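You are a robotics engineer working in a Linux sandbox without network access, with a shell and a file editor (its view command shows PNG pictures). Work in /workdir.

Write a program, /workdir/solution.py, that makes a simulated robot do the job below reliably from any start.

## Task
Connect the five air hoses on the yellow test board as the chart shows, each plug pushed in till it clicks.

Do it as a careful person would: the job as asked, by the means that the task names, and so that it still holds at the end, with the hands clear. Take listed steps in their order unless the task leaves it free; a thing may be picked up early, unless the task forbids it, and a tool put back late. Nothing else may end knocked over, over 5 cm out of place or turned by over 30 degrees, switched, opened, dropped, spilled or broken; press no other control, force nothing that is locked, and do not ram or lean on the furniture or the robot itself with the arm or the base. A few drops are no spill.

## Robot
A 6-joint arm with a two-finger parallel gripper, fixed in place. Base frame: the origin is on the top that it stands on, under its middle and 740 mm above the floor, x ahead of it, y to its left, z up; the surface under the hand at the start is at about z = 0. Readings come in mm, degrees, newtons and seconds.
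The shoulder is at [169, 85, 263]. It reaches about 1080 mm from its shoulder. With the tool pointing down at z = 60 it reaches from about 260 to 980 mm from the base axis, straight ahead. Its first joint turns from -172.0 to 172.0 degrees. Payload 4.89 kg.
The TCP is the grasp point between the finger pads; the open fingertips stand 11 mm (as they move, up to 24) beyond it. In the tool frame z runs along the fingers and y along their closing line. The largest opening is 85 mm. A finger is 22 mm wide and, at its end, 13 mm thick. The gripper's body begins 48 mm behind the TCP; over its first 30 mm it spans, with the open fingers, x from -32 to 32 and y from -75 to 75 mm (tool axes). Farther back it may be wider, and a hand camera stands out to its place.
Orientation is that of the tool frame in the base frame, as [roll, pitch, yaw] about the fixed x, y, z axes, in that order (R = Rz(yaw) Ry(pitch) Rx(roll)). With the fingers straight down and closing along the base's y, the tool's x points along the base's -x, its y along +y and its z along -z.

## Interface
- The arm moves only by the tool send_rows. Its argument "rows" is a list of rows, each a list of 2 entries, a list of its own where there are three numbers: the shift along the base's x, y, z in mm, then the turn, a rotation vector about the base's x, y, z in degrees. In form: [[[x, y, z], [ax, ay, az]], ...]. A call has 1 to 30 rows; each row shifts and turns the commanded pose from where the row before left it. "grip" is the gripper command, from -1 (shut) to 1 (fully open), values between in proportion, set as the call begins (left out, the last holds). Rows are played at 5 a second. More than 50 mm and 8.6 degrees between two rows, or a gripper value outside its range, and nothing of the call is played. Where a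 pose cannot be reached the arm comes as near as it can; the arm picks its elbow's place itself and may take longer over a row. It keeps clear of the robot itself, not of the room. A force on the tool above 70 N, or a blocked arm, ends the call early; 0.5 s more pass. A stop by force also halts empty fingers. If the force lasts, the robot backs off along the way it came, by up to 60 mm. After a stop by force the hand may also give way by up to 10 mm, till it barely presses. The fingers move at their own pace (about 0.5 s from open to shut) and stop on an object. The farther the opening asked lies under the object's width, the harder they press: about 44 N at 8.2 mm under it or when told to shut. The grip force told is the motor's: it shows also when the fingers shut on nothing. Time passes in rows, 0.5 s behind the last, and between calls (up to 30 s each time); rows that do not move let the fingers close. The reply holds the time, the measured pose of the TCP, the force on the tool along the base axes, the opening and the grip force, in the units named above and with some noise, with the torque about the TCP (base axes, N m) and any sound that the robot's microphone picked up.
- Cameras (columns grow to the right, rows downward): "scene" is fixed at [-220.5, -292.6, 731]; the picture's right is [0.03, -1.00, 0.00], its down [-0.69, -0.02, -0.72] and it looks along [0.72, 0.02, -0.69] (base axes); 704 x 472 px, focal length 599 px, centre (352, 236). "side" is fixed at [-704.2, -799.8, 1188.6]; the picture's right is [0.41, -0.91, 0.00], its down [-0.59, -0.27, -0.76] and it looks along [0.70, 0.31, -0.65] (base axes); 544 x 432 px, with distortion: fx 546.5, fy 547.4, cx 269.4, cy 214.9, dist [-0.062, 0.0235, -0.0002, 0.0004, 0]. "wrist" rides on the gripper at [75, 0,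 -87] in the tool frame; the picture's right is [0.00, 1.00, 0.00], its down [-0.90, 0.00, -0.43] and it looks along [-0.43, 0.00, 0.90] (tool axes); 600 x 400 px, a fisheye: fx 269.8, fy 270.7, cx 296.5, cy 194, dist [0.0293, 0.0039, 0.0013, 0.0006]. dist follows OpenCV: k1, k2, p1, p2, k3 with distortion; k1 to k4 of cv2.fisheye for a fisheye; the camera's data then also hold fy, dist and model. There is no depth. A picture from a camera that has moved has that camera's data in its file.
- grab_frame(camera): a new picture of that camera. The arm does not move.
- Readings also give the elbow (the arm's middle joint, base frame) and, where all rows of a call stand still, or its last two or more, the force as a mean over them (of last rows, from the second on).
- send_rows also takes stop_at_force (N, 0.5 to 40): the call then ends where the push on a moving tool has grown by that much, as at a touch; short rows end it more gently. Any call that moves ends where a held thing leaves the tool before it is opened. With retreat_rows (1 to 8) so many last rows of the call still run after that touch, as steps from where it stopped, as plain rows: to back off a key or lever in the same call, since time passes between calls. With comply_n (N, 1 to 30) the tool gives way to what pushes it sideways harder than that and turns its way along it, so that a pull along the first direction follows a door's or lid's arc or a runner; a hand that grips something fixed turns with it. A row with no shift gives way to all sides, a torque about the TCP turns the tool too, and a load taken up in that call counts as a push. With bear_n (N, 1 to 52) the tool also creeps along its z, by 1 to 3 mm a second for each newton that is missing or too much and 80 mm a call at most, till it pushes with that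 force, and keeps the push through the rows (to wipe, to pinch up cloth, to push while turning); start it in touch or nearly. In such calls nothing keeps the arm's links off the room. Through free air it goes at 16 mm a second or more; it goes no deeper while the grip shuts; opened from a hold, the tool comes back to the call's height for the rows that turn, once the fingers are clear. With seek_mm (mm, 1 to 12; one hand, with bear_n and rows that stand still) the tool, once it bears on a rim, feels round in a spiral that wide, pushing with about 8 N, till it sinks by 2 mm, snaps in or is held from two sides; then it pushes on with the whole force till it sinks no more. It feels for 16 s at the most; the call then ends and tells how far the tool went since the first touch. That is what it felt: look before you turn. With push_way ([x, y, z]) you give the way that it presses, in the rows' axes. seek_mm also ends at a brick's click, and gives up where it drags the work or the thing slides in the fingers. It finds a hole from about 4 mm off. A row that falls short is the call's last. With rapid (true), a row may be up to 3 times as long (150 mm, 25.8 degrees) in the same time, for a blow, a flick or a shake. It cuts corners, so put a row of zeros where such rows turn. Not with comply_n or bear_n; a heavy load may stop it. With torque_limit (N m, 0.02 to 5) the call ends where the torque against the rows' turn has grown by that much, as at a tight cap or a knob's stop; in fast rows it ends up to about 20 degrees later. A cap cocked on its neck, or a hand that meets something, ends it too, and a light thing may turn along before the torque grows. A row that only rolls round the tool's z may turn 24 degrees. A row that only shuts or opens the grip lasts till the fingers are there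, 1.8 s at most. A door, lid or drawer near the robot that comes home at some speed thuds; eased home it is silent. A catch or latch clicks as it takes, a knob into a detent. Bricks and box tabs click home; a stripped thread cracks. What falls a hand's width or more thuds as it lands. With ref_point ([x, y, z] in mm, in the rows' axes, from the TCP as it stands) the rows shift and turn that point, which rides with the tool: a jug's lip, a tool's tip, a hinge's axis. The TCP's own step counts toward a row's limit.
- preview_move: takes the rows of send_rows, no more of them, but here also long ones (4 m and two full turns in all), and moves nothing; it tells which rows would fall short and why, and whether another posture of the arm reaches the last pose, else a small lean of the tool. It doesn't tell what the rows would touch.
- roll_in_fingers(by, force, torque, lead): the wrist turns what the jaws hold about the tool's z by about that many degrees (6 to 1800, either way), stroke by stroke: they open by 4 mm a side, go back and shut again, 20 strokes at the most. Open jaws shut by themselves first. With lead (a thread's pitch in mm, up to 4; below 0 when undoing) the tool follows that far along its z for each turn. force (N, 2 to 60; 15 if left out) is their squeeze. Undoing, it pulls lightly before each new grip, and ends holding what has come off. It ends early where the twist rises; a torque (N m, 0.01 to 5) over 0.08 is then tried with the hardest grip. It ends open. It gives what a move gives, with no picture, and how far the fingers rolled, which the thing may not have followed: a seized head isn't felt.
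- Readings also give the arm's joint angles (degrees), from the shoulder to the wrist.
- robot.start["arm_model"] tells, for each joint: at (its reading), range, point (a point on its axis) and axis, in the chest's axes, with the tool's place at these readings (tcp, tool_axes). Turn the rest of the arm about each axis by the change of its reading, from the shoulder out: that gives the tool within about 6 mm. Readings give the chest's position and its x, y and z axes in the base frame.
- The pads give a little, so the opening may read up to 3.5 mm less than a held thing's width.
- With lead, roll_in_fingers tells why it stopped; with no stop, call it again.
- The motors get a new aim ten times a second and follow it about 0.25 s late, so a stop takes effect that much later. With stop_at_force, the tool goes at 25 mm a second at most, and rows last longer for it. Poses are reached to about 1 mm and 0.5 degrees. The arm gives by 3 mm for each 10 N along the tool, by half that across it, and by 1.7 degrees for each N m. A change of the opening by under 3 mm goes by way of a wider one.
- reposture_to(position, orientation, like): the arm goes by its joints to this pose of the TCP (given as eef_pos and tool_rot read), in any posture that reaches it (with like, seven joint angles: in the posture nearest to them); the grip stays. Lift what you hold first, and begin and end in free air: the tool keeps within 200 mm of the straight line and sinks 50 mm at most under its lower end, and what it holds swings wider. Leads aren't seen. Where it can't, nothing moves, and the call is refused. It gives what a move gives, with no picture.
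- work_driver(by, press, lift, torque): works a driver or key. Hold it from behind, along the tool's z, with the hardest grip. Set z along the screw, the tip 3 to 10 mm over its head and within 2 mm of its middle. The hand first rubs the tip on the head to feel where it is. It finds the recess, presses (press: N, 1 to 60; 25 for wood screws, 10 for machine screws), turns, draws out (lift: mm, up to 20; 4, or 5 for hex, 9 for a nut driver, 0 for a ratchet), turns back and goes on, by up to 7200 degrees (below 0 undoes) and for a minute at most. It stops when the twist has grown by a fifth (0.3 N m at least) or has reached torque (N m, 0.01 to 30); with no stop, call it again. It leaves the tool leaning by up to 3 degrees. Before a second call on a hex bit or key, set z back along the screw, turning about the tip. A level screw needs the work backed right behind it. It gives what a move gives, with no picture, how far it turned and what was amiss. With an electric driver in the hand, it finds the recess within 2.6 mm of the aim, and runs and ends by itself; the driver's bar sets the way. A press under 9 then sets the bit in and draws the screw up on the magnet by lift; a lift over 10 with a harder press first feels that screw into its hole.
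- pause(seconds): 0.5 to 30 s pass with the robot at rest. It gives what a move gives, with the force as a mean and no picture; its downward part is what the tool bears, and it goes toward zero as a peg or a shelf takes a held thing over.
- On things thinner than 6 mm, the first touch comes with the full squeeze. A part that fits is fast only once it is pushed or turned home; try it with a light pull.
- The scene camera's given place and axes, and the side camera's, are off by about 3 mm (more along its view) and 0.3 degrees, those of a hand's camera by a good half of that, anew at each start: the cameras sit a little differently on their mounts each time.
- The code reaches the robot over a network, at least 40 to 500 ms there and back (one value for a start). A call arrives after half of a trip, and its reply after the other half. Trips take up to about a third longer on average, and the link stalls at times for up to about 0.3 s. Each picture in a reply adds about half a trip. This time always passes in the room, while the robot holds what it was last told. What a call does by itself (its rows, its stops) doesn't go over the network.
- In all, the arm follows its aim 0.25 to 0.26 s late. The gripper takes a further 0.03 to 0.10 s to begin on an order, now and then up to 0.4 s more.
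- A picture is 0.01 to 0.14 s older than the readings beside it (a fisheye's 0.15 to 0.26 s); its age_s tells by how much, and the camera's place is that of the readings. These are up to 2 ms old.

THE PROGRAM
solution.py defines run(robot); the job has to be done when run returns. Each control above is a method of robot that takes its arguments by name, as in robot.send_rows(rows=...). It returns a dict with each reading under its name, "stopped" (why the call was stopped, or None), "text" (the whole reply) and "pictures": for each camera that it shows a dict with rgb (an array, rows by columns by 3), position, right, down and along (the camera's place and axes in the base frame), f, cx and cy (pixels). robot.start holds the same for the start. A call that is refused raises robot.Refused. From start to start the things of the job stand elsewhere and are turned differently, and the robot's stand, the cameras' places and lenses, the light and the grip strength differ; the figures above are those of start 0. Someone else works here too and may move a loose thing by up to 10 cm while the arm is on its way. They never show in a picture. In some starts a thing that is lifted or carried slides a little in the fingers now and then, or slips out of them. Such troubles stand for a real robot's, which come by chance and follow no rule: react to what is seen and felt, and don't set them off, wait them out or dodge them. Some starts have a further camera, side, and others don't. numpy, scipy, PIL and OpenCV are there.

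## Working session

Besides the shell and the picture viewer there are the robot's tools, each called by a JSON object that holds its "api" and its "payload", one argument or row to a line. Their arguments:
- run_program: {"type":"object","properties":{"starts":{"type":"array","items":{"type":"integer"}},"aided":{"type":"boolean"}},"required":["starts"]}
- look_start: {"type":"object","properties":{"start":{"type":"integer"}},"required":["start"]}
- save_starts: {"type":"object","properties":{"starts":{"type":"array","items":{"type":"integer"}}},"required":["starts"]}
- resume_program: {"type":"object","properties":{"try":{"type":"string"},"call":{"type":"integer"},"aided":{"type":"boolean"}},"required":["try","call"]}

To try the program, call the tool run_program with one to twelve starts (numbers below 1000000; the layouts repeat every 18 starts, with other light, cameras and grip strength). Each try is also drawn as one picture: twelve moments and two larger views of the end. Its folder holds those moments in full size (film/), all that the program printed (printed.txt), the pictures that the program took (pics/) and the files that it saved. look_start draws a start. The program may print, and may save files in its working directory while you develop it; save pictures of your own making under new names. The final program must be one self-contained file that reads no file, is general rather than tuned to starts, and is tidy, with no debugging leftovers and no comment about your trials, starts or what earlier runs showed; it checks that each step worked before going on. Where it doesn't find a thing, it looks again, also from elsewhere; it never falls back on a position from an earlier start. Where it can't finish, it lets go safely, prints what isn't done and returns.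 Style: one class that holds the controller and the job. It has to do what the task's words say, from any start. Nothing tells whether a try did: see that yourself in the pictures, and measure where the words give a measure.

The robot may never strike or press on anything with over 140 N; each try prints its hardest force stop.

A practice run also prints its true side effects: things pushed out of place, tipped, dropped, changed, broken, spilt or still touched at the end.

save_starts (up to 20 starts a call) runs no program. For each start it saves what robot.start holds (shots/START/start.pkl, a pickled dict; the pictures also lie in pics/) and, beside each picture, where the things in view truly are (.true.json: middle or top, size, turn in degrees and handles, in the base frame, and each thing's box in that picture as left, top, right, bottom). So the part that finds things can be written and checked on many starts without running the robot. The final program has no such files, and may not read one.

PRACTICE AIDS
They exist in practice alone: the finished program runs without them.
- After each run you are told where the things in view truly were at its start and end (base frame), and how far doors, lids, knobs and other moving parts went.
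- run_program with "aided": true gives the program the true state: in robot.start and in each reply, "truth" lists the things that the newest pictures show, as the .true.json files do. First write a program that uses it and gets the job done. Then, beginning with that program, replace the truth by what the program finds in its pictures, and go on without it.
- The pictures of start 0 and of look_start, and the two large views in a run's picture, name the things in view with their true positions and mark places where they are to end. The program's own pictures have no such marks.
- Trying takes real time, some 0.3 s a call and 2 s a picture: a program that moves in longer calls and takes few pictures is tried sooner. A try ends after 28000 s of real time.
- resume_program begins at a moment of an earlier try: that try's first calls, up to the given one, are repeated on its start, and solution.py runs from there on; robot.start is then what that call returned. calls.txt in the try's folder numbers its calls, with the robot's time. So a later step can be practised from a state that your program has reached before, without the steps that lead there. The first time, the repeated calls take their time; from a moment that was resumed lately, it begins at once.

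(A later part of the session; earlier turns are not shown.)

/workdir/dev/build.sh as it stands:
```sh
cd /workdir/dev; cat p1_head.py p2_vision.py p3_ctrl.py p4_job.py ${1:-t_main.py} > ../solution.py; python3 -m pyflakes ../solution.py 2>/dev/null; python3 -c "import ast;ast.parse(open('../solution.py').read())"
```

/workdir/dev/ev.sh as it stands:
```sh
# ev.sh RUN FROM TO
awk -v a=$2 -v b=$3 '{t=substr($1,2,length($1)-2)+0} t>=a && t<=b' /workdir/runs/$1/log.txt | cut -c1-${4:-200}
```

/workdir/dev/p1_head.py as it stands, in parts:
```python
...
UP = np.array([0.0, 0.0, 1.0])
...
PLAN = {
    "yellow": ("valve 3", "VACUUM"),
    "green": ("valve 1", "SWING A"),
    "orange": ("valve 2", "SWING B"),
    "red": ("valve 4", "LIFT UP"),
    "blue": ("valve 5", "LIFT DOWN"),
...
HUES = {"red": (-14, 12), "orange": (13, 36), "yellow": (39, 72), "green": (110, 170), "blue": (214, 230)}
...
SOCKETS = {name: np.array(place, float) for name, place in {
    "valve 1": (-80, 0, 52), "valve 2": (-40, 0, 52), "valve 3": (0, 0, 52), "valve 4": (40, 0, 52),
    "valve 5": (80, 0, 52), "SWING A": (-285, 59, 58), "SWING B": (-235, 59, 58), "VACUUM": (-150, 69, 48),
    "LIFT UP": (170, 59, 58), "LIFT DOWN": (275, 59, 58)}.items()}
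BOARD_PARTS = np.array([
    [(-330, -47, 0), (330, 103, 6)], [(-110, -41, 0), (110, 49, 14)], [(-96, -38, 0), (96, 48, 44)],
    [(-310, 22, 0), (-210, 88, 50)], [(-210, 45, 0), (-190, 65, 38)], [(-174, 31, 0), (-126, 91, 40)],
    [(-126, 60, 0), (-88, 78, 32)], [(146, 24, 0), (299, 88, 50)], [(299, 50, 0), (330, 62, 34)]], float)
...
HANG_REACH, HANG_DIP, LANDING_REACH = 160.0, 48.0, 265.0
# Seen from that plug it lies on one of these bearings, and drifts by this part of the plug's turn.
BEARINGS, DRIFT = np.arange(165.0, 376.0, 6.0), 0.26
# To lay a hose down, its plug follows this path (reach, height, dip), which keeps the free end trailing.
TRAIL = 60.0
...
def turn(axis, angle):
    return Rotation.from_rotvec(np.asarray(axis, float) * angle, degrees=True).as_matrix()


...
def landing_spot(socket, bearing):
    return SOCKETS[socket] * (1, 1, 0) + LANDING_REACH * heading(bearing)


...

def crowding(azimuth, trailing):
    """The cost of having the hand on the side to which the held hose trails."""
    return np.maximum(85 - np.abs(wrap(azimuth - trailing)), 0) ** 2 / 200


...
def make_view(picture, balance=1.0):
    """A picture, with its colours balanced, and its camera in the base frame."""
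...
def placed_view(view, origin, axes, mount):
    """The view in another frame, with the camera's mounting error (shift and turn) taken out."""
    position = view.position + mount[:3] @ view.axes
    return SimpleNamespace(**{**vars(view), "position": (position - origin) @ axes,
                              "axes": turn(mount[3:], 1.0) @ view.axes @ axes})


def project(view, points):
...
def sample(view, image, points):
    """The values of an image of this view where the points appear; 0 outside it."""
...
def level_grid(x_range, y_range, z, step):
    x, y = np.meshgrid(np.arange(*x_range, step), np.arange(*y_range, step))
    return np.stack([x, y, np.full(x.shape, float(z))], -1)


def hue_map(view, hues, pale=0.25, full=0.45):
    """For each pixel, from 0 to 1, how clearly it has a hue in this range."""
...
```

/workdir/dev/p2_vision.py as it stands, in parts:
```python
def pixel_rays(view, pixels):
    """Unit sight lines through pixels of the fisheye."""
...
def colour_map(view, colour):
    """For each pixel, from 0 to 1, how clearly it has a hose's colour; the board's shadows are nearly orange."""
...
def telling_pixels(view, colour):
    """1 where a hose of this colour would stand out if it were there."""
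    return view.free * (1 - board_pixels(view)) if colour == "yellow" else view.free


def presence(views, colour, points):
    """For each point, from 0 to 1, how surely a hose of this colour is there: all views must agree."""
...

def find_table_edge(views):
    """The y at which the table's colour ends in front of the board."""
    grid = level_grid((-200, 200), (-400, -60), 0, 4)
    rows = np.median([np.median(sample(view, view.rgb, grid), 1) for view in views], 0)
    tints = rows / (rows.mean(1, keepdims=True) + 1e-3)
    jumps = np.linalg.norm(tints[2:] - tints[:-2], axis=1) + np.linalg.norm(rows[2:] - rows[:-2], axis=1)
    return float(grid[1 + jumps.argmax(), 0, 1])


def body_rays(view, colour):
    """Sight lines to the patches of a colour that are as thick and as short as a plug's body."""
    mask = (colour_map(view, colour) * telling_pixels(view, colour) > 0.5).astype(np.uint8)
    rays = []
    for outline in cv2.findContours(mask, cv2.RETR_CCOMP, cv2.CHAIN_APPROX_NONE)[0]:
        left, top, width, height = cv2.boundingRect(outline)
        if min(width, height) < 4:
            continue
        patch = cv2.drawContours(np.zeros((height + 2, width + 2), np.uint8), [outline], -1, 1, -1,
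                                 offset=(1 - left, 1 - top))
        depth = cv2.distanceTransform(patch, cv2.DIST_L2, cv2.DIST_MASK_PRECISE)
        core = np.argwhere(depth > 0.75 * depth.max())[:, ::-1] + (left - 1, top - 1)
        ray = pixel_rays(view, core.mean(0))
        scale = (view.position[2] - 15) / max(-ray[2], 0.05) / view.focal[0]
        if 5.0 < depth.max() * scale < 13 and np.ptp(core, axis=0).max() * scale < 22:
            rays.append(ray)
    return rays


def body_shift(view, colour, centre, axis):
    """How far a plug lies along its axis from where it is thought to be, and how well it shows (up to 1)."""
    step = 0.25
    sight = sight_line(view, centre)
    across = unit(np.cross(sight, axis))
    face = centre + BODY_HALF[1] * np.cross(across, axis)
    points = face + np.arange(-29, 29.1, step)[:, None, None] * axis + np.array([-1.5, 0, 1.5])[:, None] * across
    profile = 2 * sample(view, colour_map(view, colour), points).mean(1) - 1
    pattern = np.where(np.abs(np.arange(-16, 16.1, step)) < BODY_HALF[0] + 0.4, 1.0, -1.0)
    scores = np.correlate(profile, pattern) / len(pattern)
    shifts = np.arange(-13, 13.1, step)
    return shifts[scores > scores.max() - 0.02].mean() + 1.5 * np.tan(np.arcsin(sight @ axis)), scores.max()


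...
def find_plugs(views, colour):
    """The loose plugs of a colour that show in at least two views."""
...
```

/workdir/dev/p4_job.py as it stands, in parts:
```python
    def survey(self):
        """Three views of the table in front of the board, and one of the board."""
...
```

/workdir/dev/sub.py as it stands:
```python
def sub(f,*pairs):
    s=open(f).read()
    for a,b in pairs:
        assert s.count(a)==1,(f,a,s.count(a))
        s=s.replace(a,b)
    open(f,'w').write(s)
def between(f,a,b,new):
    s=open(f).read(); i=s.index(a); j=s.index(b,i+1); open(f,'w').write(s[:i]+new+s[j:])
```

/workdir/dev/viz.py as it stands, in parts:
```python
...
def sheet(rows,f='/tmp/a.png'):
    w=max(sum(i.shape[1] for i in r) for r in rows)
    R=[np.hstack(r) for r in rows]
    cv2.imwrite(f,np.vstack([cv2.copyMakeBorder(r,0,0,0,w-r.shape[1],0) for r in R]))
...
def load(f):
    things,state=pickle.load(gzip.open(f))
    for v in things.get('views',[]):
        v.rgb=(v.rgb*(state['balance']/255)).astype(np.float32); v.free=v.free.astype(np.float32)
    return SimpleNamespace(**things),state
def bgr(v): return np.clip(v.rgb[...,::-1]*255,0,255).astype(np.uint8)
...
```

```bash
cd /workdir/dev; sh ev.sh 020_start11 120 200 200 | grep -v -E "TRIAL|WAY|seek|push|feel|lean"; echo; sh ev.sh 020_start11 1070 1280 220 | grep -v -E "TRIAL|WAY|seek|push|feel|lean"; grep -n "force" ../runs/020_start1/log.txt | cut -c1-200
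```

```text
[124] MISHAP a move ended early (the arm fell short)
[125] lane 2.21 [101.28, -88.46, 4.0] 190
[125] steer 14.32 [150, 150, 150, 150, 165, 180, 180, 180, 180, 180, 180, 180, 190, 190, 190, 190, 190, 190] 15.9
[148] MISHAP0 heard ['snap', 'pop']
[171] grasps blue[-198, -207, 7]=2 blue[181, -197, 7]=2 yellow[-323, -165, 8]=1 green[-242, -106, 7]=2 green[138, -111, 7]=11 red[246, -57, 7]=50 orange[-185, -246, 7]=23b yellow[51, -98, 7]=38g orang
[171] CHOSE yellow  []
[184]  plug [-321.1, -164.5, 9.0] [190.0, 8.0, 6.0] [0.12, 0.1, 0.1] 0.32 1.0 true off [-1.2, -1.5, -0.7, -1.1, -1.2]
[184] grasp 2.04 {}
[190] hold 14.2 23.2 [-4.12, 0.0, 21.7] 42.1
[190] landing 6.17 valve 3 305.0 9.1
[190] steer 22.69 [180, 180, 180, 180, 180, 180, 180, 180, 165, 150, 150, 150, 140, 125, 125, 125, 125, 140, 155, 160] 16.2

[1076] MISHAP enough
[1078] lane 2.21 [101.28, -88.46, 4.0] 190
[1078] steer 20.62 [150, 150, 150, 150, 165, 165, 180, 180, 180, 180, 180, 180, 190, 190, 190, 190, 190, 190] 15.0
[1110] grasps blue[-197, -207, 7]=2 blue[181, -193, 7]=2 yellow[-322, -167, 8]=1 green[-241, -106, 7]=2 green[138, -111, 7]=11 red[245, -57, 7]=50 yellow[52, -136, 7]=27g red[-135, -66, 7]=inf
[1110] CHOSE yellow  []
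[1124]  plug [-321.0, -167.1, 9.9] [193.0, 15.0, 3.0] [0.14, 0.13, 0.11] 0.47 1.0 true off [-1.0, -1.1, -0.4, -0.4, -0.1]
[1124] grasp 0.0 {}
[1130] hold 14.2 22.3 [-2.28, 0.0, 18.44] 41.41
[1130] landing 6.16 valve 3 315.0 3.9
[1130] steer 22.5 [180, 180, 180, 180, 180, 180, 180, 180, 180, 180, 180, 165, 150, 135, 135, 135, 135, 135, 150, 150] 16.5
[1150]  plug [-0.9, 0.3, 92.7] [150.0, 90.0, 0.0] [14.2] -2.06 0.92 true off [-0.9, 0.3, -0.6, 2.6, -1.5]
[1186]  plug [0.0, -0.0, 93.3] [150.0, 90.0, 0.0] [14.2] -4.68 0.9 true off [-4.3, 0.1, 1.7, 1.1, -4.1]
[1215]     regrip - 3.56 [-4.68, 5.09] [-2.4, 3.3, 2.6] [0.07, 0.0, 0.02] None
[1222]  plug [-0.3, 0.0, 93.3] [150.0, 90.0, 0.0] [0.0] 0.27 -0.29 true off [82.7, 42.7, -97.6, -23.3, 52.0]
[1222] MISHAP the yellow plug sits badly in the fingers
[1235] grasps green[-241, -106, 7]=2 green[138, -111, 7]=10 red[245, -57, 7]=50 yellow[64, -88, 7]=23gr red[-135, -66, 7]=infy
[1235] CHOSE green aside []
[1247]  plug [-241.0, -106.0, 7.9] [179.0, -1.0, 3.0] [0.11, 0.1, 0.08] 0.04 1.0 true off [-1.0, -0.7, -0.8, 1.3, -1.4]
[1247] grasp 2.04 {}
[1254] hold 14.0 23.0 [-4.03, -0.0, 21.84] 42.0
[1254] lane 2.81 [251.28, -100.46, 4.0] 190
[1254] steer 8.05 [180, 180, 180, 180, 180, 180, 180, 180, 180, 180, 180, 180, 190, 190, 190, 190, 190, 190] 15.6
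13:[91]     push - 2.41 [-5.4, 1.58] [1.0, -0.7, 0.3] [-0.01, -0.03, 0.03] stopped in row 7: the force on the tool changed by as much a
15:[104]     WAY0 A SNAP 15.29 [-0.47, 0.17] [-0.5, 0.4, 0.2] [0.06, 0.06, -0.02] stopped in row 19: the force on the tool changed by as much 
20:[124]     push - 5.04 [3.59, -1.26] [0.5, -0.3, -0.1] [-0.01, 0.01, 0.0] stopped in row 9: the force on the tool changed by as much a
25:[152]     WAY2 D - 8.99 [-3.78, -12.74] [1.0, -1.1, 0.9] [0.01, -0.01, -0.03] stopped in row 3: the force on the tool changed by as much a
39:[236]     push - 1.52 [3.54, -1.34] [1.5, 0.6, 0.2] [0.02, -0.07, -0.02] stopped in row 6: the force on the tool changed by as much a
46:[266]     push - -8.86 [5.92, -1.42] [0.6, -1.3, 2.5] [0.04, -0.3, -0.04] stopped in row 1: the force on the tool changed by as much a
47:[268]     seek - -9.27 [6.5, -1.73] [-0.4, -0.9, 0.6] [0.0, -0.01, 0.02] stopped in row 5: the force on the tool passed its limit at 
52:[285]     push - 2.28 [-0.45, -2.58] [-0.5, -0.4, -0.2] [0.0, -0.02, -0.01] stopped in row 6: the force on the tool changed by as much a
55:[296]     WAY0 D SNAP 11.61 [2.72, -2.15] [0.0, 1.1, 0.5] [-0.12, 0.07, -0.01] stopped in row 11: the force on the tool changed by as much 
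60:[314]     push - 2.47 [-3.6, 0.43] [-0.4, 0.2, -0.5] [-0.01, 0.01, 0.01] stopped in row 6: the force on the tool changed by as much a
63:[327]     WAY1 A - 12.89 [1.38, -0.14] [-0.2, -2.5, 0.5] [0.11, 0.01, -0.05] stopped in row 13: the force on the tool changed by as much 
69:[347]     push - 5.85 [4.12, -2.14] [0.4, 0.6, -0.9] [0.01, -0.01, -0.01] stopped in row 9: the force on the tool changed by as much a
71:[355]     WAY0 A - 12.44 [5.9, -1.33] [-0.8, -0.1, 3.0] [-0.02, -0.06, -0.03] stopped in row 13: the force on the tool changed by as much 
78:[380]     push - 3.38 [3.0, 1.76] [0.3, -1.3, 1.1] [0.04, -0.01, 0.0] stopped in row 8: the force on the tool changed by as much a
83:[397]     WAY2 D - 7.92 [4.09, -0.55] [4.1, -2.2, 0.5] [0.04, -0.07, -0.27] stopped in row 3: the force on the tool changed by as much a
88:[413]     push - -6.2 [5.31, 1.82] [-0.5, -0.6, 1.4] [0.06, -0.16, -0.09] stopped in row 1: the force on the tool changed by as much a
92:[436]     WAY1 D - 7.75 [6.03, -1.06] [0.3, -0.5, 2.6] [0.1, -0.02, -0.24] stopped in row 4: the force on the tool changed by as much a
98:[457]     push - -0.88 [5.92, -1.35] [0.0, -0.9, 0.4] [0.01, -0.13, 0.03] stopped in row 4: the force on the tool changed by as much a
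101:[466]     WAY0 D - 7.92 [6.88, -1.8] [0.5, -2.2, 1.0] [-0.05, 0.06, -0.11] stopped in row 8: the force on the tool changed by as much a
103:[472]     WAY2 A - 9.36 [7.66, -1.16] [-1.7, 2.3, 5.9] [-0.1, 0.08, -0.11] stopped in row 9: the force on the tool changed by as much a
108:[490]     push - 1.03 [-5.06, 1.78] [-1.4, -0.5, 0.5] [0.01, 0.02, -0.01] stopped in row 6: the force on the tool changed by as much a
114:[515]     push - 1.54 [-6.51, -1.19] [-3.1, -2.2, 2.4] [-0.04, 0.11, 0.04] stopped in row 6: the force on the tool changed by as much a
120:[540]     push - 1.75 [-0.29, -2.64] [0.0, 0.0, 0.1] [-0.01, -0.02, 0.0] stopped in row 7: the force on the tool changed by as much a
123:[556]     WAY1 A - 8.28 [5.47, -2.78] [-2.0, 2.0, 6.8] [0.14, 0.02, -0.13] stopped in row 11: the force on the tool changed by as much 
130:[581]     push - -0.49 [-4.26, 1.38] [-1.4, 1.3, -0.1] [0.0, 0.03, 0.01] stopped in row 5: the force on the tool changed by as much a
137:[610]     push - -2.1 [-2.95, 0.15] [-0.1, -0.4, 1.2] [0.02, 0.0, 0.03] stopped in row 5: the force on the tool changed by as much a
144:[643]     push - 1.03 [-0.4, -1.46] [-0.2, 0.0, 0.6] [-0.01, 0.02, 0.04] stopped in row 7: the force on the tool changed by as much a
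151:[672]     push - -3.22 [5.08, -0.81] [-0.3, -0.7, 0.0] [0.01, -0.03, -0.01] stopped in row 2: the force on the tool changed by as much a
153:[686]     WAY0 A - 5.03 [7.24, -1.79] [-0.3, 0.1, 1.1] [0.04, 0.02, 0.0] stopped in row 12: the force on the tool changed by as much 
161:[714]     push - 5.22 [-3.95, -3.04] [-0.1, -0.7, -0.3] [0.02, -0.01, -0.04] stopped in row 8: the force on the tool changed by as much a
166:[733]     WAY2 D - 5.91 [-0.42, -3.15] [0.6, 0.4, 0.7] [0.05, -0.02, 0.0] stopped in row 2: the force on the tool changed by as much a
179:[811]     push - 3.24 [-3.23, -0.81] [-0.2, 0.9, -0.6] [0.04, -0.03, 0.01] stopped in row 8: the force on the tool changed by as much a
185:[832]     push - 1.43 [3.29, 1.24] [-0.6, 1.1, -0.6] [0.06, -0.04, 0.0] stopped in row 6: the force on the tool changed by as much a
214:[1006]     push - 0.84 [-0.25, 1.12] [-0.4, -0.4, -0.2] [0.0, -0.03, 0.0] stopped in row 7: the force on the tool changed by as much a
220:[1027]     push - 1.69 [0.19, -2.01] [0.0, -3.1, -0.9] [-0.1, -0.03, 0.06] stopped in row 6: the force on the tool changed by as much a
227:[1062]     push - 0.44 [-4.0, 1.06] [-2.6, -1.6, 0.8] [-0.04, 0.1, 0.0] stopped in row 6: the force on the tool changed by as much a
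229:[1074]     WAY0 A SNAP 11.98 [-0.17, -0.34] [2.0, 1.6, 0.7] [0.09, 0.03, -0.06] stopped in row 16: the force on the tool changed by as much 
234:[1090]     push - 2.5 [-3.83, -0.39] [0.0, -0.5, -1.1] [0.0, -0.02, 0.01] stopped in row 7: the force on the tool changed by as much a
241:[1126]     push - 4.56 [3.36, -0.37] [0.1, -0.2, -0.2] [0.02, 0.0, 0.01] stopped in row 8: the force on the tool changed by as much a
245:[1140]     WAY1 D SNAP 12.66 [3.07, -0.79] [-0.4, -0.7, 0.7] [-0.03, -0.02, -0.02] stopped in row 4: the force on the tool changed by as much a
250:[1157]     push - -0.1 [-0.41, -1.86] [0.6, -1.1, 0.2] [0.01, -0.04, 0.01] stopped in row 6: the force on the tool changed by as much a
256:[1180]     push - 1.83 [-0.69, 0.88] [-0.3, -0.3, -0.4] [0.0, -0.01, 0.04] stopped in row 6: the force on the tool changed by as much a
259:[1189]     WAY0 D - 8.59 [2.32, 0.33] [-0.3, -0.3, -0.1] [0.04, -0.01, -0.1] stopped in row 8: the force on the tool changed by as much a
```

View /workdir/runs/020_start11/film.png

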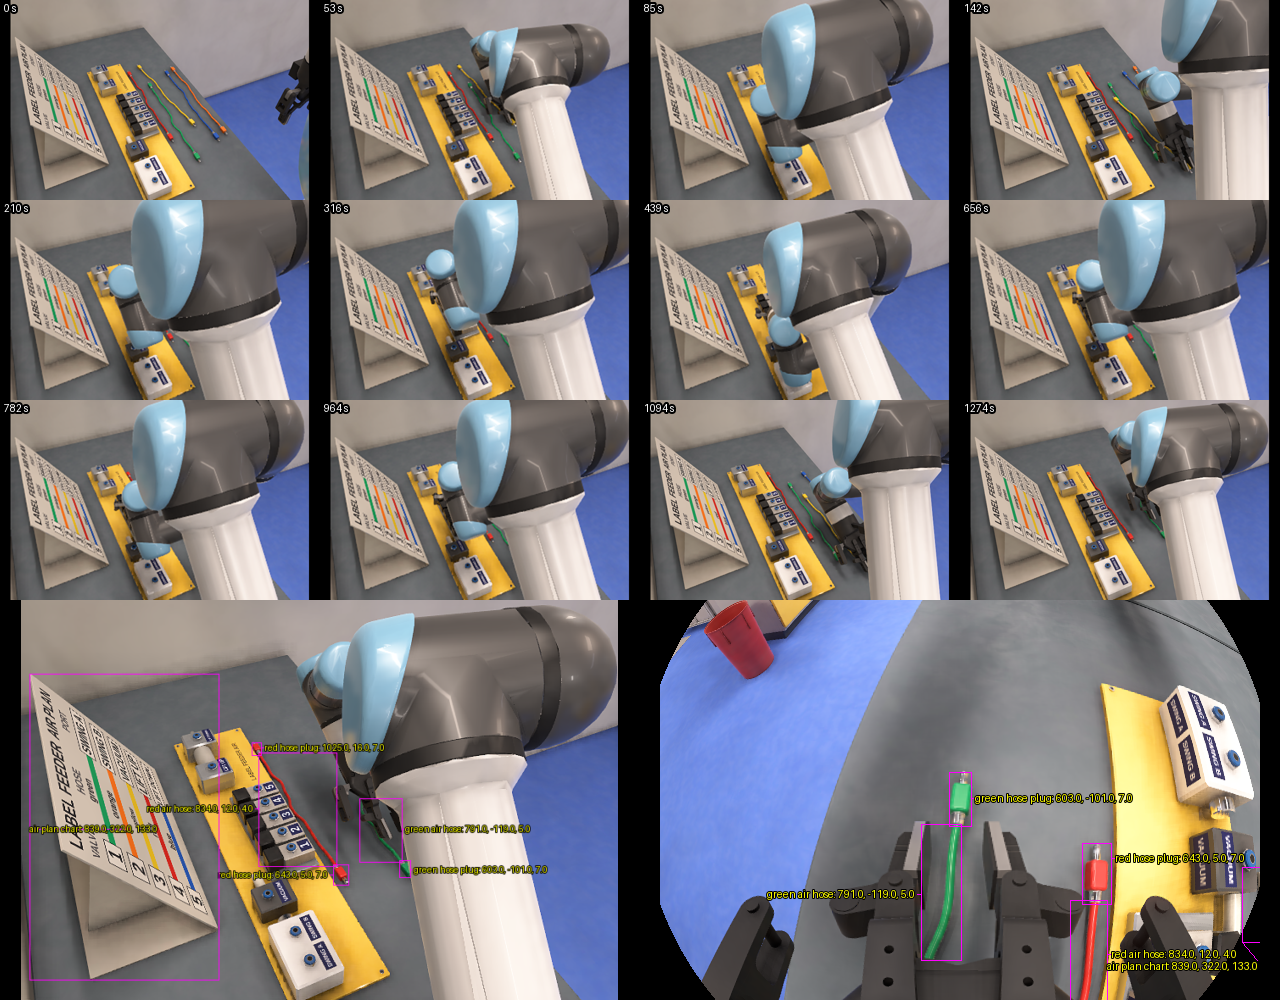

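```bash
cd /workdir/dev; cat > o16.py <<'E'
from viz import *
import sys
run=sys.argv[1]; cols=sys.argv[2].split(',')
last=None
for f in sorted(glob.glob(f'/workdir/runs/{run}/k*.pkl')):
    _,s=pickle.load(gzip.open(f))
    T=s.get('truth') or []
    o={c:sorted([((np.array(t['centre'])-s['origin'])@s['axes']).round().astype(int).tolist() for t in T if t['name']==c+' hose plug']) for c in cols}
    if o!=last: print(f.split('/')[-1][:-4],'edge',s['table_edge'],o)
    last=o
E
python3 o16.py 020_start11 orange,yellow,blue | cut -c1-230 | head -60; for r in 019_start9 019_start1 019_start5 019_start6 019_start7; do python3 o16.py $r red | head -1; done
```

```text
k0032_survey edge -300.0 {'orange': [[-185, -244, 7], [197, -242, 7]], 'yellow': [[-109, -163, 7], [270, -116, 7]], 'blue': [[-198, -205, 7], [184, -207, 7]]}
k0071_hold edge -300.0 {'orange': [[-185, -244, 7], [197, -243, 7]], 'yellow': [[-1, 1, 93], [152, -222, 17]], 'blue': [[-198, -205, 7], [184, -207, 7]]}
k0092_hold edge -300.0 {'orange': [[-185, -244, 7], [197, -243, 7]], 'yellow': [[-1, 0, 90], [165, -222, 15]], 'blue': [[-198, -205, 7], [184, -207, 7]]}
k0161_inspect edge -300.0 {'orange': [[-185, -244, 7], [197, -253, 7]], 'yellow': [[-323, -163, 8], [52, -96, 8]], 'blue': [[-198, -205, 7], [183, -196, 7]]}
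k0211_hold edge -300.0 {'orange': [[-185, -244, 7], [197, -253, 7]], 'yellow': [[-2, 2, 93], [147, -204, 17]], 'blue': [[-198, -205, 7], [183, -196, 7]]}
k0250_hold edge -300.0 {'orange': [[-185, -244, 7], [197, -256, 7]], 'yellow': [[1, 0, 93], [180, -217, 14]], 'blue': [[-198, -205, 7], [183, -196, 7]]}
k0278_hold edge -300.0 {'orange': [[-185, -244, 7], [197, -256, 7]], 'yellow': [[1, 0, 90], [187, -217, 14]], 'blue': [[-198, -205, 7], [183, -196, 7]]}
k0305_hold edge -300.0 {'orange': [[-185, -244, 7], [197, -256, 7]], 'yellow': [[0, 0, 90], [176, -219, 14]], 'blue': [[-198, -205, 7], [183, -196, 7]]}
k0347_hold edge -300.0 {'orange': [[-185, -244, 7], [197, -256, 7]], 'yellow': [[0, 0, 92], [250, -114, 15]], 'blue': [[-198, -205, 7], [183, -196, 7]]}
k0382_hold edge -300.0 {'orange': [[-185, -244, 7], [197, -256, 7]], 'yellow': [[-3, 0, 92], [242, -116, 16]], 'blue': [[-198, -205, 7], [183, -196, 7]]}
k0417_hold edge -300.0 {'orange': [[-185, -244, 7], [196, -268, 7]], 'yellow': [[-2, 1, 90], [170, -214, 15]], 'blue': [[-198, -205, 7], [183, -196, 7]]}
k0446_hold edge -300.0 {'orange': [[-185, -244, 7], [196, -268, 7]], 'yellow': [[-3, 1, 92], [147, -205, 15]], 'blue': [[-198, -205, 7], [183, -196, 7]]}
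k0484_hold edge -300.0 {'orange': [[-185, -244, 7], [196, -268, 7]], 'yellow': [[-2, 1, 92], [164, -209, 16]], 'blue': [[-198, -205, 7], [183, -196, 7]]}
k0524_hold edge -300.0 {'orange': [[-185, -244, 7], [196, -268, 7]], 'yellow': [[-3, 1, 92], [268, 4, 23]], 'blue': [[-198, -205, 7], [183, -195, 7]]}
k0561_hold edge -300.0 {'orange': [[-185, -244, 7], [196, -268, 7]], 'yellow': [[-2, 0, 91], [274, -40, 22]], 'blue': [[-198, -205, 7], [183, -195, 7]]}
k0602_hold edge -300.0 {'orange': [[-185, -244, 7], [196, -268, 7]], 'yellow': [[-3, 1, 92], [270, -59, 15]], 'blue': [[-198, -205, 7], [183, -195, 7]]}
k0631_hold edge -300.0 {'orange': [[-185, -244, 7], [196, -268, 7]], 'yellow': [[-3, 2, 92], [255, -78, 15]], 'blue': [[-198, -205, 7], [183, -195, 7]]}
k0655_hold edge -300.0 {'orange': [[-185, -244, 7], [196, -268, 7]], 'yellow': [[-3, 2, 92], [251, -97, 15]], 'blue': [[-198, -205, 7], [183, -195, 7]]}
k0686_hold edge -300.0 {'orange': [[-185, -244, 7], [196, -268, 7]], 'yellow': [[-3, 1, 91], [232, -137, 16]], 'blue': [[-198, -205, 7], [183, -195, 7]]}
k0714_hold edge -300.0 {'orange': [[-185, -244, 7], [196, -268, 7]], 'yellow': [[-2, 1, 91], [239, -138, 15]], 'blue': [[-198, -205, 7], [183, -195, 7]]}
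k0759_hold edge -300.0 {'orange': [[-208, -327, -733], [159, -434, -733]], 'yellow': [[-1, 0, 90], [138, -236, 14]], 'blue': [[-198, -205, 7], [183, -195, 7]]}
k0797_hold edge -300.0 {'orange': [[-208, -327, -733], [159, -434, -733]], 'yellow': [[0, 0, 91], [139, -244, 14]], 'blue': [[-198, -205, 7], [183, -195, 7]]}
k0832_hold edge -300.0 {'orange': [[-208, -327, -733], [159, -434, -733]], 'yellow': [[-3, 0, 94], [182, -214, 14]], 'blue': [[-198, -205, 7], [183, -195, 7]]}
k0866_hold edge -300.0 {'orange': [[-208, -327, -733], [159, -434, -733]], 'yellow': [[6, -2, 91], [211, -206, 14]], 'blue': [[-198, -205, 7], [183, -195, 7]]}
k0906_hold edge -300.0 {'orange': [[-208, -327, -733], [159, -434, -733]], 'yellow': [[-1, 1, 92], [71, -266, 12]], 'blue': [[-198, -205, 7], [183, -192, 7]]}
k0934_hold edge -300.0 {'orange': [[-208, -327, -733], [159, -434, -733]], 'yellow': [[0, 1, 90], [81, -265, 12]], 'blue': [[-198, -205, 7], [183, -192, 7]]}
k0960_hold edge -300.0 {'orange': [[-208, -327, -733], [159, -434, -733]], 'yellow': [[0, 0, 89], [73, -277, 8]], 'blue': [[-198, -205, 7], [183, -192, 7]]}
k0978_hold edge -300.0 {'orange': [[-208, -327, -733], [159, -434, -733]], 'yellow': [[0, 0, 90], [84, -266, 11]], 'blue': [[-198, -205, 7], [183, -192, 7]]}
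k1020_hold edge -300.0 {'orange': [[-208, -327, -733], [159, -434, -733]], 'yellow': [[0, 0, 91], [62, -290, -1]], 'blue': [[-198, -205, 7], [183, -192, 7]]}
k1045_hold edge -300.0 {'orange': [[-208, -327, -733], [159, -434, -733]], 'yellow': [[0, 0, 90], [76, -269, 11]], 'blue': [[-198, -205, 7], [183, -192, 7]]}
k1110_survey edge -300.0 {'orange': [[-208, -327, -733], [159, -434, -733]], 'yellow': [[-323, -166, 9], [54, -134, 7]], 'blue': [[-198, -205, 7], [183, -191, 7]]}
k1150_hold edge -300.0 {'orange': [[-208, -327, -733], [159, -434, -733]], 'yellow': [[-1, 0, 91], [157, -185, 21]], 'blue': [[-198, -205, 7], [183, -193, 7]]}
k1186_hold edge -300.0 {'orange': [[-208, -327, -733], [159, -434, -733]], 'yellow': [[-2, 1, 95], [151, -233, 14]], 'blue': [[-184, -202, 7], [189, -277, 7]]}
k1222_hold edge -300.0 {'orange': [[-208, -325, -733], [159, -434, -733]], 'yellow': [[63, -85, 8], [105, -361, -150]], 'blue': [[-250, -329, -733], [104, -472, -733]]}
k0034_survey edge -300.0 {'red': [[78, -355, -177], [154, -109, 11]]}
k0034_survey edge -300.0 {'red': [[-163, -58, 7], [215, -103, 7]]}
k0038_survey edge -316.0 {'red': [[-104, -54, 7], [278, -57, 7]]}
k0036_survey edge -316.0 {'red': [[-131, -79, 7], [249, -117, 7]]}
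k0043_survey edge -320.0 {'red': [[-220, -84, 7], [162, -82, 7]]}
```

```bash
cd /workdir/dev; ls ../runs/019_start9/pics/*scene.png | tail -8; cat > /tmp/e1.py <<'E'
import sys; sys.path.insert(0,'/workdir/dev')
from viz import *
import json
_,s=pickle.load(gzip.open('/workdir/runs/019_start9/k0579_take.pkl'))
fs=sorted(glob.glob('/workdir/runs/019_start9/pics/*scene.png'))
out=[]
for f in fs[-14:]:
    d=json.load(open(f[:-4]+'.json')); d['rgb']=cv2.imread(f)[...,::-1]
    view=placed_view(make_view(d),s['origin'],s['axes'],np.zeros(6))
    strip=level_grid((-450,450),(s['table_edge']+12,s['table_edge']+25),3.2,2.0)
    m=sample(view,hue_map(view,HUES['blue']),strip)
    print(f[-13:],m.max(1).round(1),strip[0,m.argmax(1),0])
    if (m.max(1)>0.6).all() and len(out)<2:
        im=bgr(view).copy()
        for p in project(view,strip[[0,-1],::4]).reshape(-1,2): cv2.circle(im,tuple(p.round().astype(int)),0,(0,0,255),-1)
        out.append(im)
sheet([out])
E
python3 /tmp/e1.py
```

```text
../runs/019_start9/pics/340_scene.png
../runs/019_start9/pics/351_scene.png
../runs/019_start9/pics/362_scene.png
../runs/019_start9/pics/373_scene.png
../runs/019_start9/pics/384_scene.png
../runs/019_start9/pics/395_scene.png
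../runs/019_start9/pics/406_scene.png
../runs/019_start9/pics/417_scene.png
199_scene.png [1. 1. 1. 1. 1. 1. 1.] [-450. -450. -450. -450. -450. -450. -444.]
262_scene.png [1. 1. 1. 1. 1. 1. 1.] [-450. -450. -450. -450. -450. -450. -444.]
284_scene.png [1. 1. 1. 1. 1. 1. 1.] [-450. -450. -450. -450. -450. -450. -444.]
289_scene.png [1. 1. 1. 1. 1. 1. 1.] [-450. -450. -450. -450. -450. -450. -444.]
320_scene.png [1. 1. 1. 1. 1. 1. 1.] [-450. -450. -450. -450. -450. -450. -444.]
325_scene.png [1. 1. 1. 1. 1. 1. 1.] [-450. -450. -450. -450. -450. -450. -444.]
340_scene.png [1. 1. 1. 1. 1. 1. 1.] [-450. -450. -450. -450. -450. -450. -444.]
351_scene.png [1. 1. 1. 1. 1. 1. 1.] [-450. -450. -450. -450. -450. -450. -444.]
362_scene.png [1. 1. 1. 1. 1. 1. 1.] [-450. -450. -450. -450. -450. -450. -444.]
373_scene.png [1. 1. 1. 1. 1. 1. 1.] [-450. -450. -450. -450. -450. -450. -444.]
384_scene.png [1. 1. 1. 1. 1. 1. 1.] [-450. -450. -450. -450. -450. -450. -444.]
395_scene.png [1. 1. 1. 1. 1. 1. 1.] [-450. -450. -450. -450. -450. -450. -444.]
406_scene.png [1. 1. 1. 1. 1. 1. 1.] [-450. -450. -450. -450. -450. -450. -444.]
417_scene.png [1. 1. 1. 1. 1. 1. 1.] [-450. -450. -450. -450. -450. -450. -444.]
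```

View /tmp/a.png

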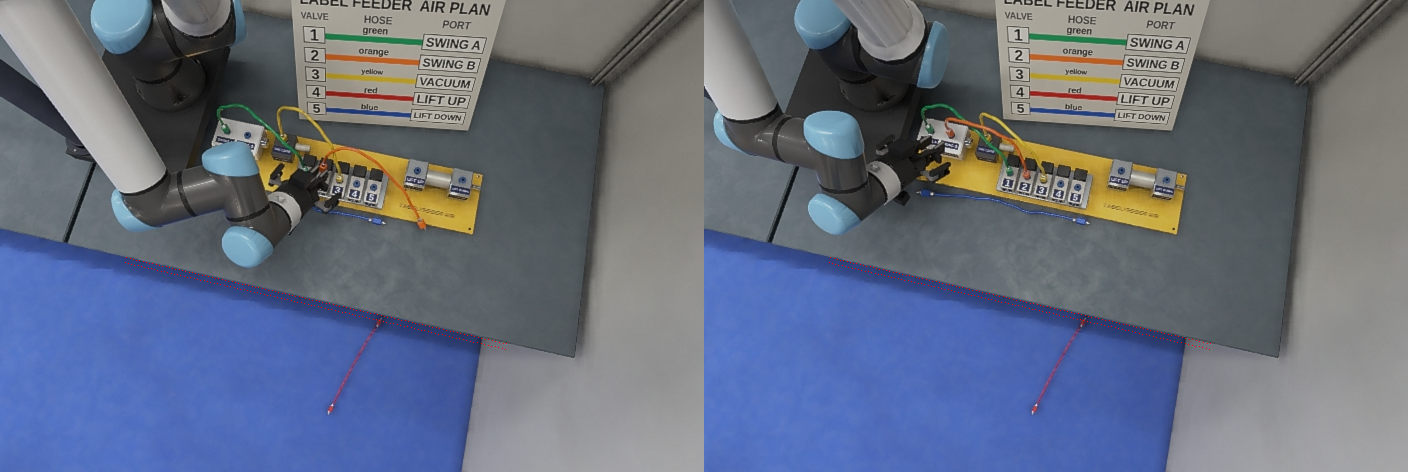

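```bash
cd /workdir/dev; cat > /tmp/e2.py <<'E'
import sys; sys.path.insert(0,'/workdir/dev')
from viz import *
import json
rows=[]
for r in ('019_start9','019_start1','019_start11','019_start5'):
    t,s=load(sorted(glob.glob(f'/workdir/runs/{r}/k*survey.pkl'))[0])
    grid=level_grid((-200,200),(-400,-200),0,1)
    vs=list(t.views)
    d=json.load(open(f'/workdir/runs/{r}/pics/000_scene.json')); d['rgb']=cv2.imread(f'/workdir/runs/{r}/pics/000_scene.png')[...,::-1]
    vs.append(placed_view(make_view(d),s['origin'],s['axes'],np.zeros(6)))
    row=[]
    for v in vs:
        im=np.clip(sample(v,v.rgb,grid)[...,::-1]*255,0,255).astype(np.uint8).copy()
        cv2.line(im,(0,int(s['table_edge']+400)),(60,int(s['table_edge']+400)),(0,0,255),1)
        row.append(im[::-1][:, :380].copy())
    rows.append(row); print(r,s['table_edge'])
sheet(rows)
E
python3 /tmp/e2.py
```

```text
019_start9 -300.0
019_start1 -300.0
019_start11 -300.0
019_start5 -316.0
```

View /tmp/a.png

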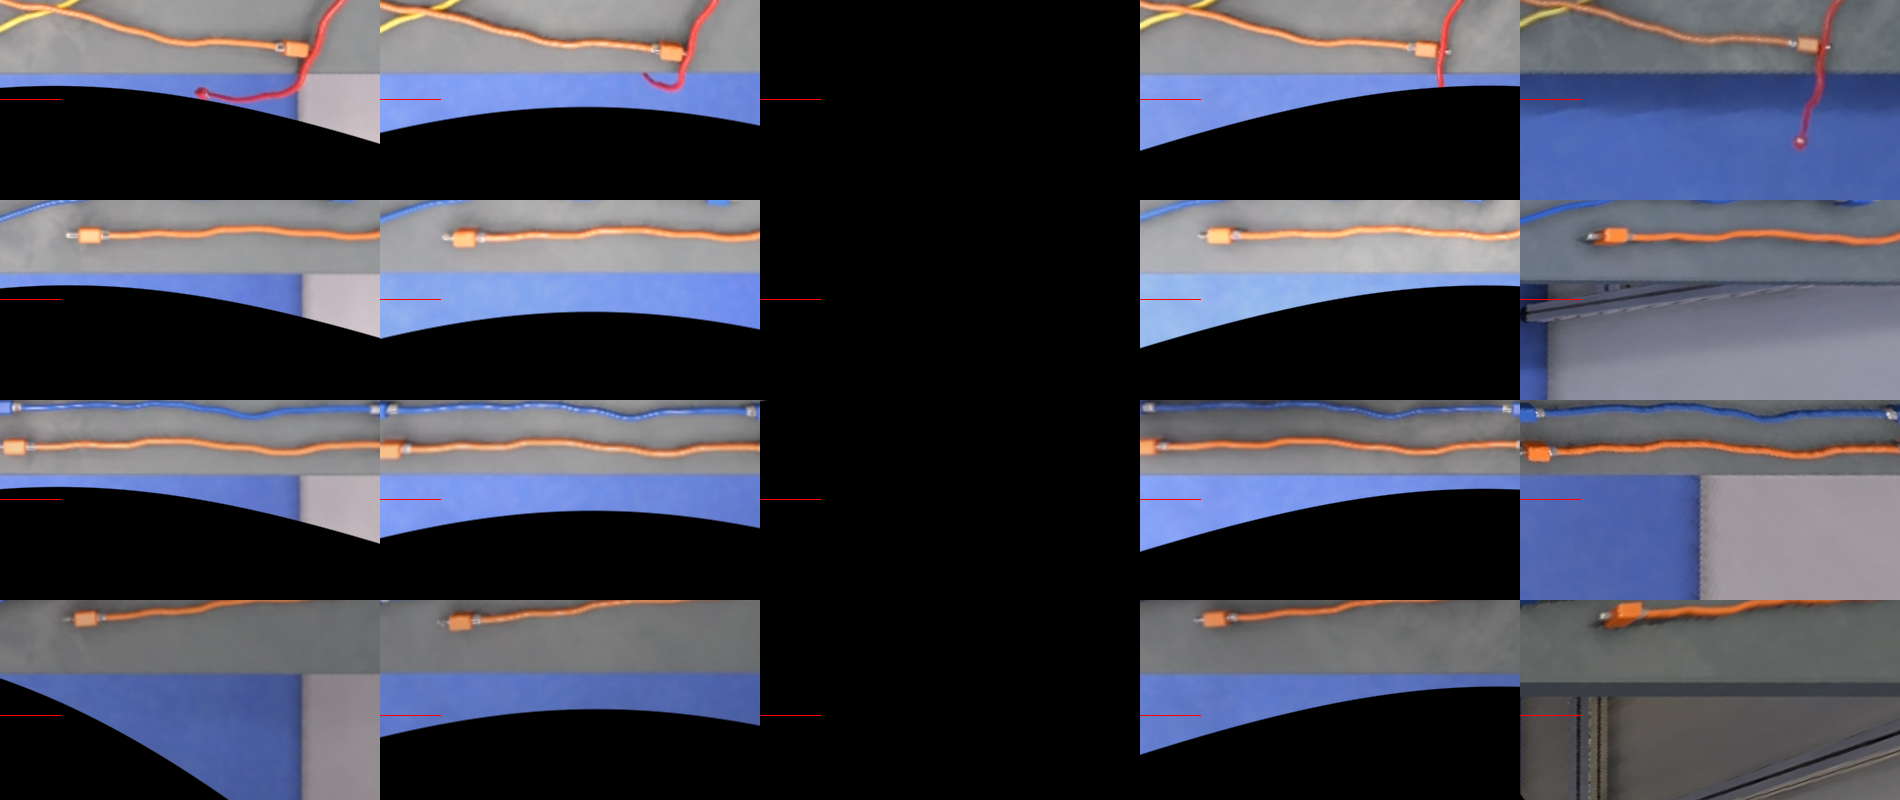

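```bash
cd /workdir/dev; cp p4_job.py old_p4_d.py; cp p2_vision.py old_p2_d.py; cp p1_head.py old_p1_d.py; python3 - <<'E'
from sub import *
sub('p1_head.py',
('''# Seen from that plug it lies on one of these bearings, and drifts by this part of the plug's turn.
BEARINGS, DRIFT = np.arange(165.0, 376.0, 6.0), 0.26
''','''# Seen from that plug it lies on one of these bearings, and drifts by one of these parts of the plug's turn.
BEARINGS, DRIFTS = np.arange(153.0, 394.0, 6.0), np.array([0.1, 0.3, 0.5, 0.7])
'''),
('''def crowding(azimuth, trailing):''','''def drifted(socket, bearing, turns):
    """The bearings to which a free plug may slide as the other is turned over a socket; the board's edge stops it."""
    angle = np.degrees(np.arcsin((SOCKETS[socket][1] - BOARD_PARTS[0, 0, 1] + 10) / LANDING_REACH))
    stops = np.array([180 + angle, 360 - angle])
    at_board = np.abs(landing_spot(socket, stops)[:, 0]) < BOARD_PARTS[0, 1, 0]
    return np.clip(bearing + np.multiply.outer(turns, DRIFTS), *np.where(at_board, stops, BEARINGS[[0, -1]]))


def crowding(azimuth, trailing):'''))
between('p2_vision.py','def find_table_edge','def body_shift','''def find_table_edge(views):
    """The y at which the table's colour ends in front of the board."""
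    grid = level_grid((-200, 200), (-420, -120), 0, 3)
    colours = np.concatenate([sample(view, view.rgb, grid) for view in views], 1)
    seen = np.concatenate([sample(view, view.free, grid) > 0.99 for view in views], 1)
    shown = seen.sum(1) > 60
    rows = np.array([np.median(row[valid], 0) for row, valid in zip(colours[shown], seen[shown])])
    differing = np.linalg.norm(rows - np.median(rows[-15:], 0), axis=1)
    table = differing < 0.5 * max(differing[:2].mean(), 0.1)
    return float(grid[shown, 0, 1][table.argmax()])


def reaches_edge(views, colour, edge):
    """Whether a hose runs right up to the table's front edge, as one does that hangs over it."""
    strip = level_grid((-450, 500), (edge + 5, edge + 20), 0, 2.0)
    return bool((np.max([presence(views, colour, strip + z * UP) for z in (3, 9, 15)], (0, 2)) > 0.6).all())


def body_rays(view, colour):
    """Sight lines to the patches of a colour that are as thick and as short as a plug's body."""
    mask = (colour_map(view, colour) * telling_pixels(view, colour) > 0.5).astype(np.uint8)
    for outline in cv2.findContours(mask, cv2.RETR_CCOMP, cv2.CHAIN_APPROX_NONE)[0]:
        if cv2.contourArea(outline) < 150:
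            cv2.drawContours(mask, [outline], -1, 1, -1)
    depth = cv2.distanceTransform(mask, cv2.DIST_L2, cv2.DIST_MASK_PRECISE)
    peaks = np.argwhere((depth == cv2.dilate(depth, np.ones((7, 7)))) & (depth > 1.9))
    scales = (view.position[2] - 15) / np.maximum(-pixel_rays(view, peaks[:, ::-1])[:, 2], 0.05) / view.focal[0]
    middles = set()
    for (row, column), scale in zip(peaks, scales):
        if 5.0 < depth[row, column] * scale < 13:
            labels = cv2.connectedComponents((depth > 0.75 * depth[row, column]).astype(np.uint8))[1]
            core = labels == labels[row, column]
            pixels = np.argwhere(core)[:, ::-1]
            if depth[core].max() == depth[row, column] and np.ptp(pixels, axis=0).max() * scale < 22:
                middles.add(tuple(pixels.mean(0)))
    return [pixel_rays(view, middle) for middle in sorted(middles)]


''')
E
sh build.sh; cat > /tmp/e3.py <<'E'
import sys,time; sys.path.insert(0,'/workdir/dev')
from viz import *
import solution as S
old={}; exec(open('/workdir/dev/old_p1_d.py').read()+open('/workdir/dev/old_p2_d.py').read(),old)
for r in sorted(glob.glob('/workdir/runs/01[789]*')):
    for n,f in enumerate(sorted(glob.glob(r+'/k*survey.pkl'))[:5]):
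        t,s=load(f); e=find_table_edge(t.views)
        t0=time.time(); new={c:len(find_plugs(t.views,c)) for c in PLAN}; t1=time.time(); o={c:len(old['find_plugs'](t.views,c)) for c in PLAN}; t2=time.time()
        print(f[14:-11],e,[c for c in PLAN if reaches_edge(t.views,c,e)],''.join(map(str,new.values())),''.join(map(str,o.values())),'%.1f %.1f'%(t1-t0,t2-t1),'DIFF' if new!=o else '')
E
python3 /tmp/e3.py
```

```text
017_start0/k0035 -273.0 [] 22222 32222 8.9 2.6 DIFF
017_start0/k0174 -273.0 [] 02222 02222 5.0 1.8 
017_start0/k0262 -273.0 [] 01222 01222 7.3 1.9 
017_start0/k0346 -273.0 [] 01222 01222 3.6 1.6 
017_start0/k0432 -273.0 [] 01222 01222 3.7 1.4 
017_start2/k0037 -243.0 [] 21122 21122 3.4 2.7 
017_start2/k0123 -216.0 ['red'] 22222 22222 5.2 3.1 
017_start2/k0206 -243.0 [] 22212 22212 4.2 2.4 
017_start2/k0269 -231.0 [] 22202 22202 4.1 2.1 
017_start2/k0420 -267.0 [] 02202 02202 3.2 1.3 
017_start4/k0035 -273.0 ['blue'] 22211 22211 4.4 2.6 
017_start4/k0088 -273.0 ['blue'] 22211 22211 4.0 2.5 
017_start4/k0345 -273.0 ['blue'] 22201 22201 3.1 2.0 
017_start4/k0486 -273.0 ['blue'] 02201 02201 2.3 1.5 
018_start0/k0035 -273.0 [] 32222 22222 9.6 2.8 DIFF
018_start0/k0198 -273.0 [] 02223 02222 6.2 2.5 DIFF
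018_start0/k0236 -273.0 [] 02222 02222 5.2 2.5 
018_start0/k0403 -273.0 [] 02202 02202 4.8 1.5 
018_start0/k0570 -273.0 [] 02200 02200 3.0 1.0 
018_start4/k0035 -273.0 ['blue'] 22211 22211 4.3 2.4 
018_start4/k0091 -273.0 ['blue'] 22211 22211 3.6 2.2 
018_start4/k0277 -273.0 ['blue'] 22201 22201 2.4 1.6 
018_start4/k0447 -273.0 [] 22201 22201 2.8 1.7 
018_start4/k0640 -273.0 [] 02200 02200 2.3 1.0 
019_start1/k0034 -270.0 [] 22222 22222 10.7 2.2 
019_start1/k0169 -273.0 [] 02222 02222 7.0 1.6 
019_start1/k0374 -273.0 [] 00222 00222 5.7 1.2 
019_start1/k0530 -273.0 [] 00022 00022 2.1 0.9 
019_start1/k0686 -273.0 [] 00002 00002 1.3 0.4 
019_start11/k0032 -273.0 [] 22222 22222 8.5 2.0 
019_start11/k0161 -273.0 [] 02222 02222 6.7 1.6 
019_start11/k0290 -273.0 [] 00222 00222 4.1 1.5 
019_start11/k0430 -273.0 [] 00022 00022 5.6 1.0 
019_start11/k0650 -273.0 [] 00102 00102 1.1 0.6 
019_start5/k0038 -267.0 [] 22222 22223 3.8 2.9 DIFF
019_start5/k0177 -270.0 [] 02222 02222 3.0 2.3 
019_start5/k0328 -273.0 [] 00222 00222 2.3 1.4 
019_start5/k0531 -273.0 [] 00022 00022 5.1 0.9 
019_start5/k0653 -273.0 [] 00002 00002 1.2 0.7 
019_start6/k0036 -270.0 [] 32222 32222 4.1 3.4 
019_start6/k0168 -270.0 [] 02222 02222 4.3 2.2 
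019_start6/k0303 -270.0 [] 00222 00222 2.9 1.5 
019_start6/k0446 -273.0 [] 00202 00202 1.6 0.9 
019_start6/k0751 -273.0 [] 00002 00002 1.0 0.4 
019_start7/k0043 -273.0 [] 22222 22222 4.3 2.9 
019_start7/k0146 -273.0 [] 12242 02242 4.2 3.2 DIFF
019_start7/k0292 -273.0 [] 02222 02222 2.7 2.0 
019_start7/k0347 -273.0 [] 02232 02222 10.2 1.8 DIFF
019_start7/k0556 -273.0 [] 02202 02202 5.9 1.8 
019_start9/k0034 -273.0 ['red'] 22212 22212 6.5 2.9 
019_start9/k0165 -273.0 [] 02202 02202 3.3 1.8 
019_start9/k0352 -273.0 [] 00202 00202 4.1 1.3 
019_start9/k0568 -273.0 [] 00002 00002 1.4 1.3 
019_start9/k0653 -273.0 [] 00002 00102 1.3 0.8 DIFF
```

```bash
cd /workdir/dev; sed -i "s/('019_start9','019_start1','019_start11','019_start5')/('017_start2','017_start4','019_start6','019_start7')/; s/(-200,200),(-400,-200),0,1)/(-380,380),(-400,-100),0,2)/; s/int(s\['table_edge'\]+400)/int((find_table_edge(t.views)+400)\/2)/g" /tmp/e2.py; python3 /tmp/e2.py; python3 - <<'E'
import sys; sys.path.insert(0,'/workdir/dev')
from viz import *
for f,c in (('018_start0/k0035','yellow'),('018_start0/k0198','blue'),('019_start6/k0036','yellow'),('019_start7/k0146','red'),('019_start7/k0146','yellow'),('019_start7/k0347','red')):
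    t,s=load(f'/workdir/runs/{f}_survey.pkl')
    print(f,c,[(p.centre.round().tolist(),p.angles.round().tolist(),np.round(p.errors,2).max(),round(p.grow,1),round(p.stub,1)) for p in find_plugs(t.views,c)])
E
```

```text
017_start2 -320.0
017_start4 -296.0
019_start6 -316.0
019_start7 -320.0
018_start0/k0035 yellow [([92.0, -180.0, 10.0], [357.0, -1.0, -7.0], np.float64(0.17), np.float64(1.0), np.float32(1.0)), ([92.0, -180.0, 9.0], [-3.0, 1.0, -6.0], np.float64(0.17), np.float64(1.0), np.float32(1.0)), ([-287.0, -191.0, 7.0], [182.0, 4.0, -11.0], np.float64(0.21), np.float64(0.4), np.float32(1.0))]
018_start0/k0198 blue [([177.0, -197.0, 7.0], [-0.0, 6.0, -7.0], np.float64(0.23), np.float64(-0.3), np.float32(0.9)), ([-202.0, -200.0, 8.0], [179.0, 1.0, -4.0], np.float64(0.17), np.float64(0.2), np.float32(1.0)), ([-202.0, -200.0, 8.0], [179.0, 1.0, -4.0], np.float64(0.18), np.float64(0.2), np.float32(0.7))]
019_start6/k0036 yellow [([72.0, -157.0, 8.0], [357.0, -4.0, -14.0], np.float64(0.18), np.float64(0.6), np.float32(1.0)), ([72.0, -157.0, 8.0], [-3.0, -4.0, -15.0], np.float64(0.18), np.float64(0.6), np.float32(1.0)), ([-308.0, -138.0, 5.0], [176.0, 2.0, 18.0], np.float64(0.21), np.float64(0.5), np.float32(1.0))]
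019_start7/k0146 red [([161.0, -83.0, 9.0], [358.0, -3.0, -2.0], np.float64(0.27), np.float64(0.8), np.float32(1.0)), ([-218.0, -85.0, 7.0], [179.0, 0.0, -4.0], np.float64(0.18), np.float64(0.9), np.float32(1.0)), ([161.0, -83.0, 9.0], [-1.0, 1.0, -2.0], np.float64(0.28), np.float64(0.8), np.float32(1.0)), ([161.0, -83.0, 9.0], [358.0, -2.0, -2.0], np.float64(0.28), np.float64(0.8), np.float32(1.0))]
019_start7/k0146 yellow [([131.0, -185.0, 20.0], [250.0, 58.0, 38.0], np.float64(0.19), np.float64(0.9), np.float32(1.0))]
019_start7/k0347 red [([76.0, -90.0, 5.0], [359.0, -4.0, -2.0], np.float64(0.3), np.float64(0.6), np.float32(1.0)), ([200.0, -81.0, 8.0], [1.0, -3.0, 3.0], np.float64(0.16), np.float64(1.0), np.float32(1.0)), ([-179.0, -83.0, 7.0], [177.0, 3.0, -2.0], np.float64(0.18), np.float64(0.9), np.float32(1.0))]
```

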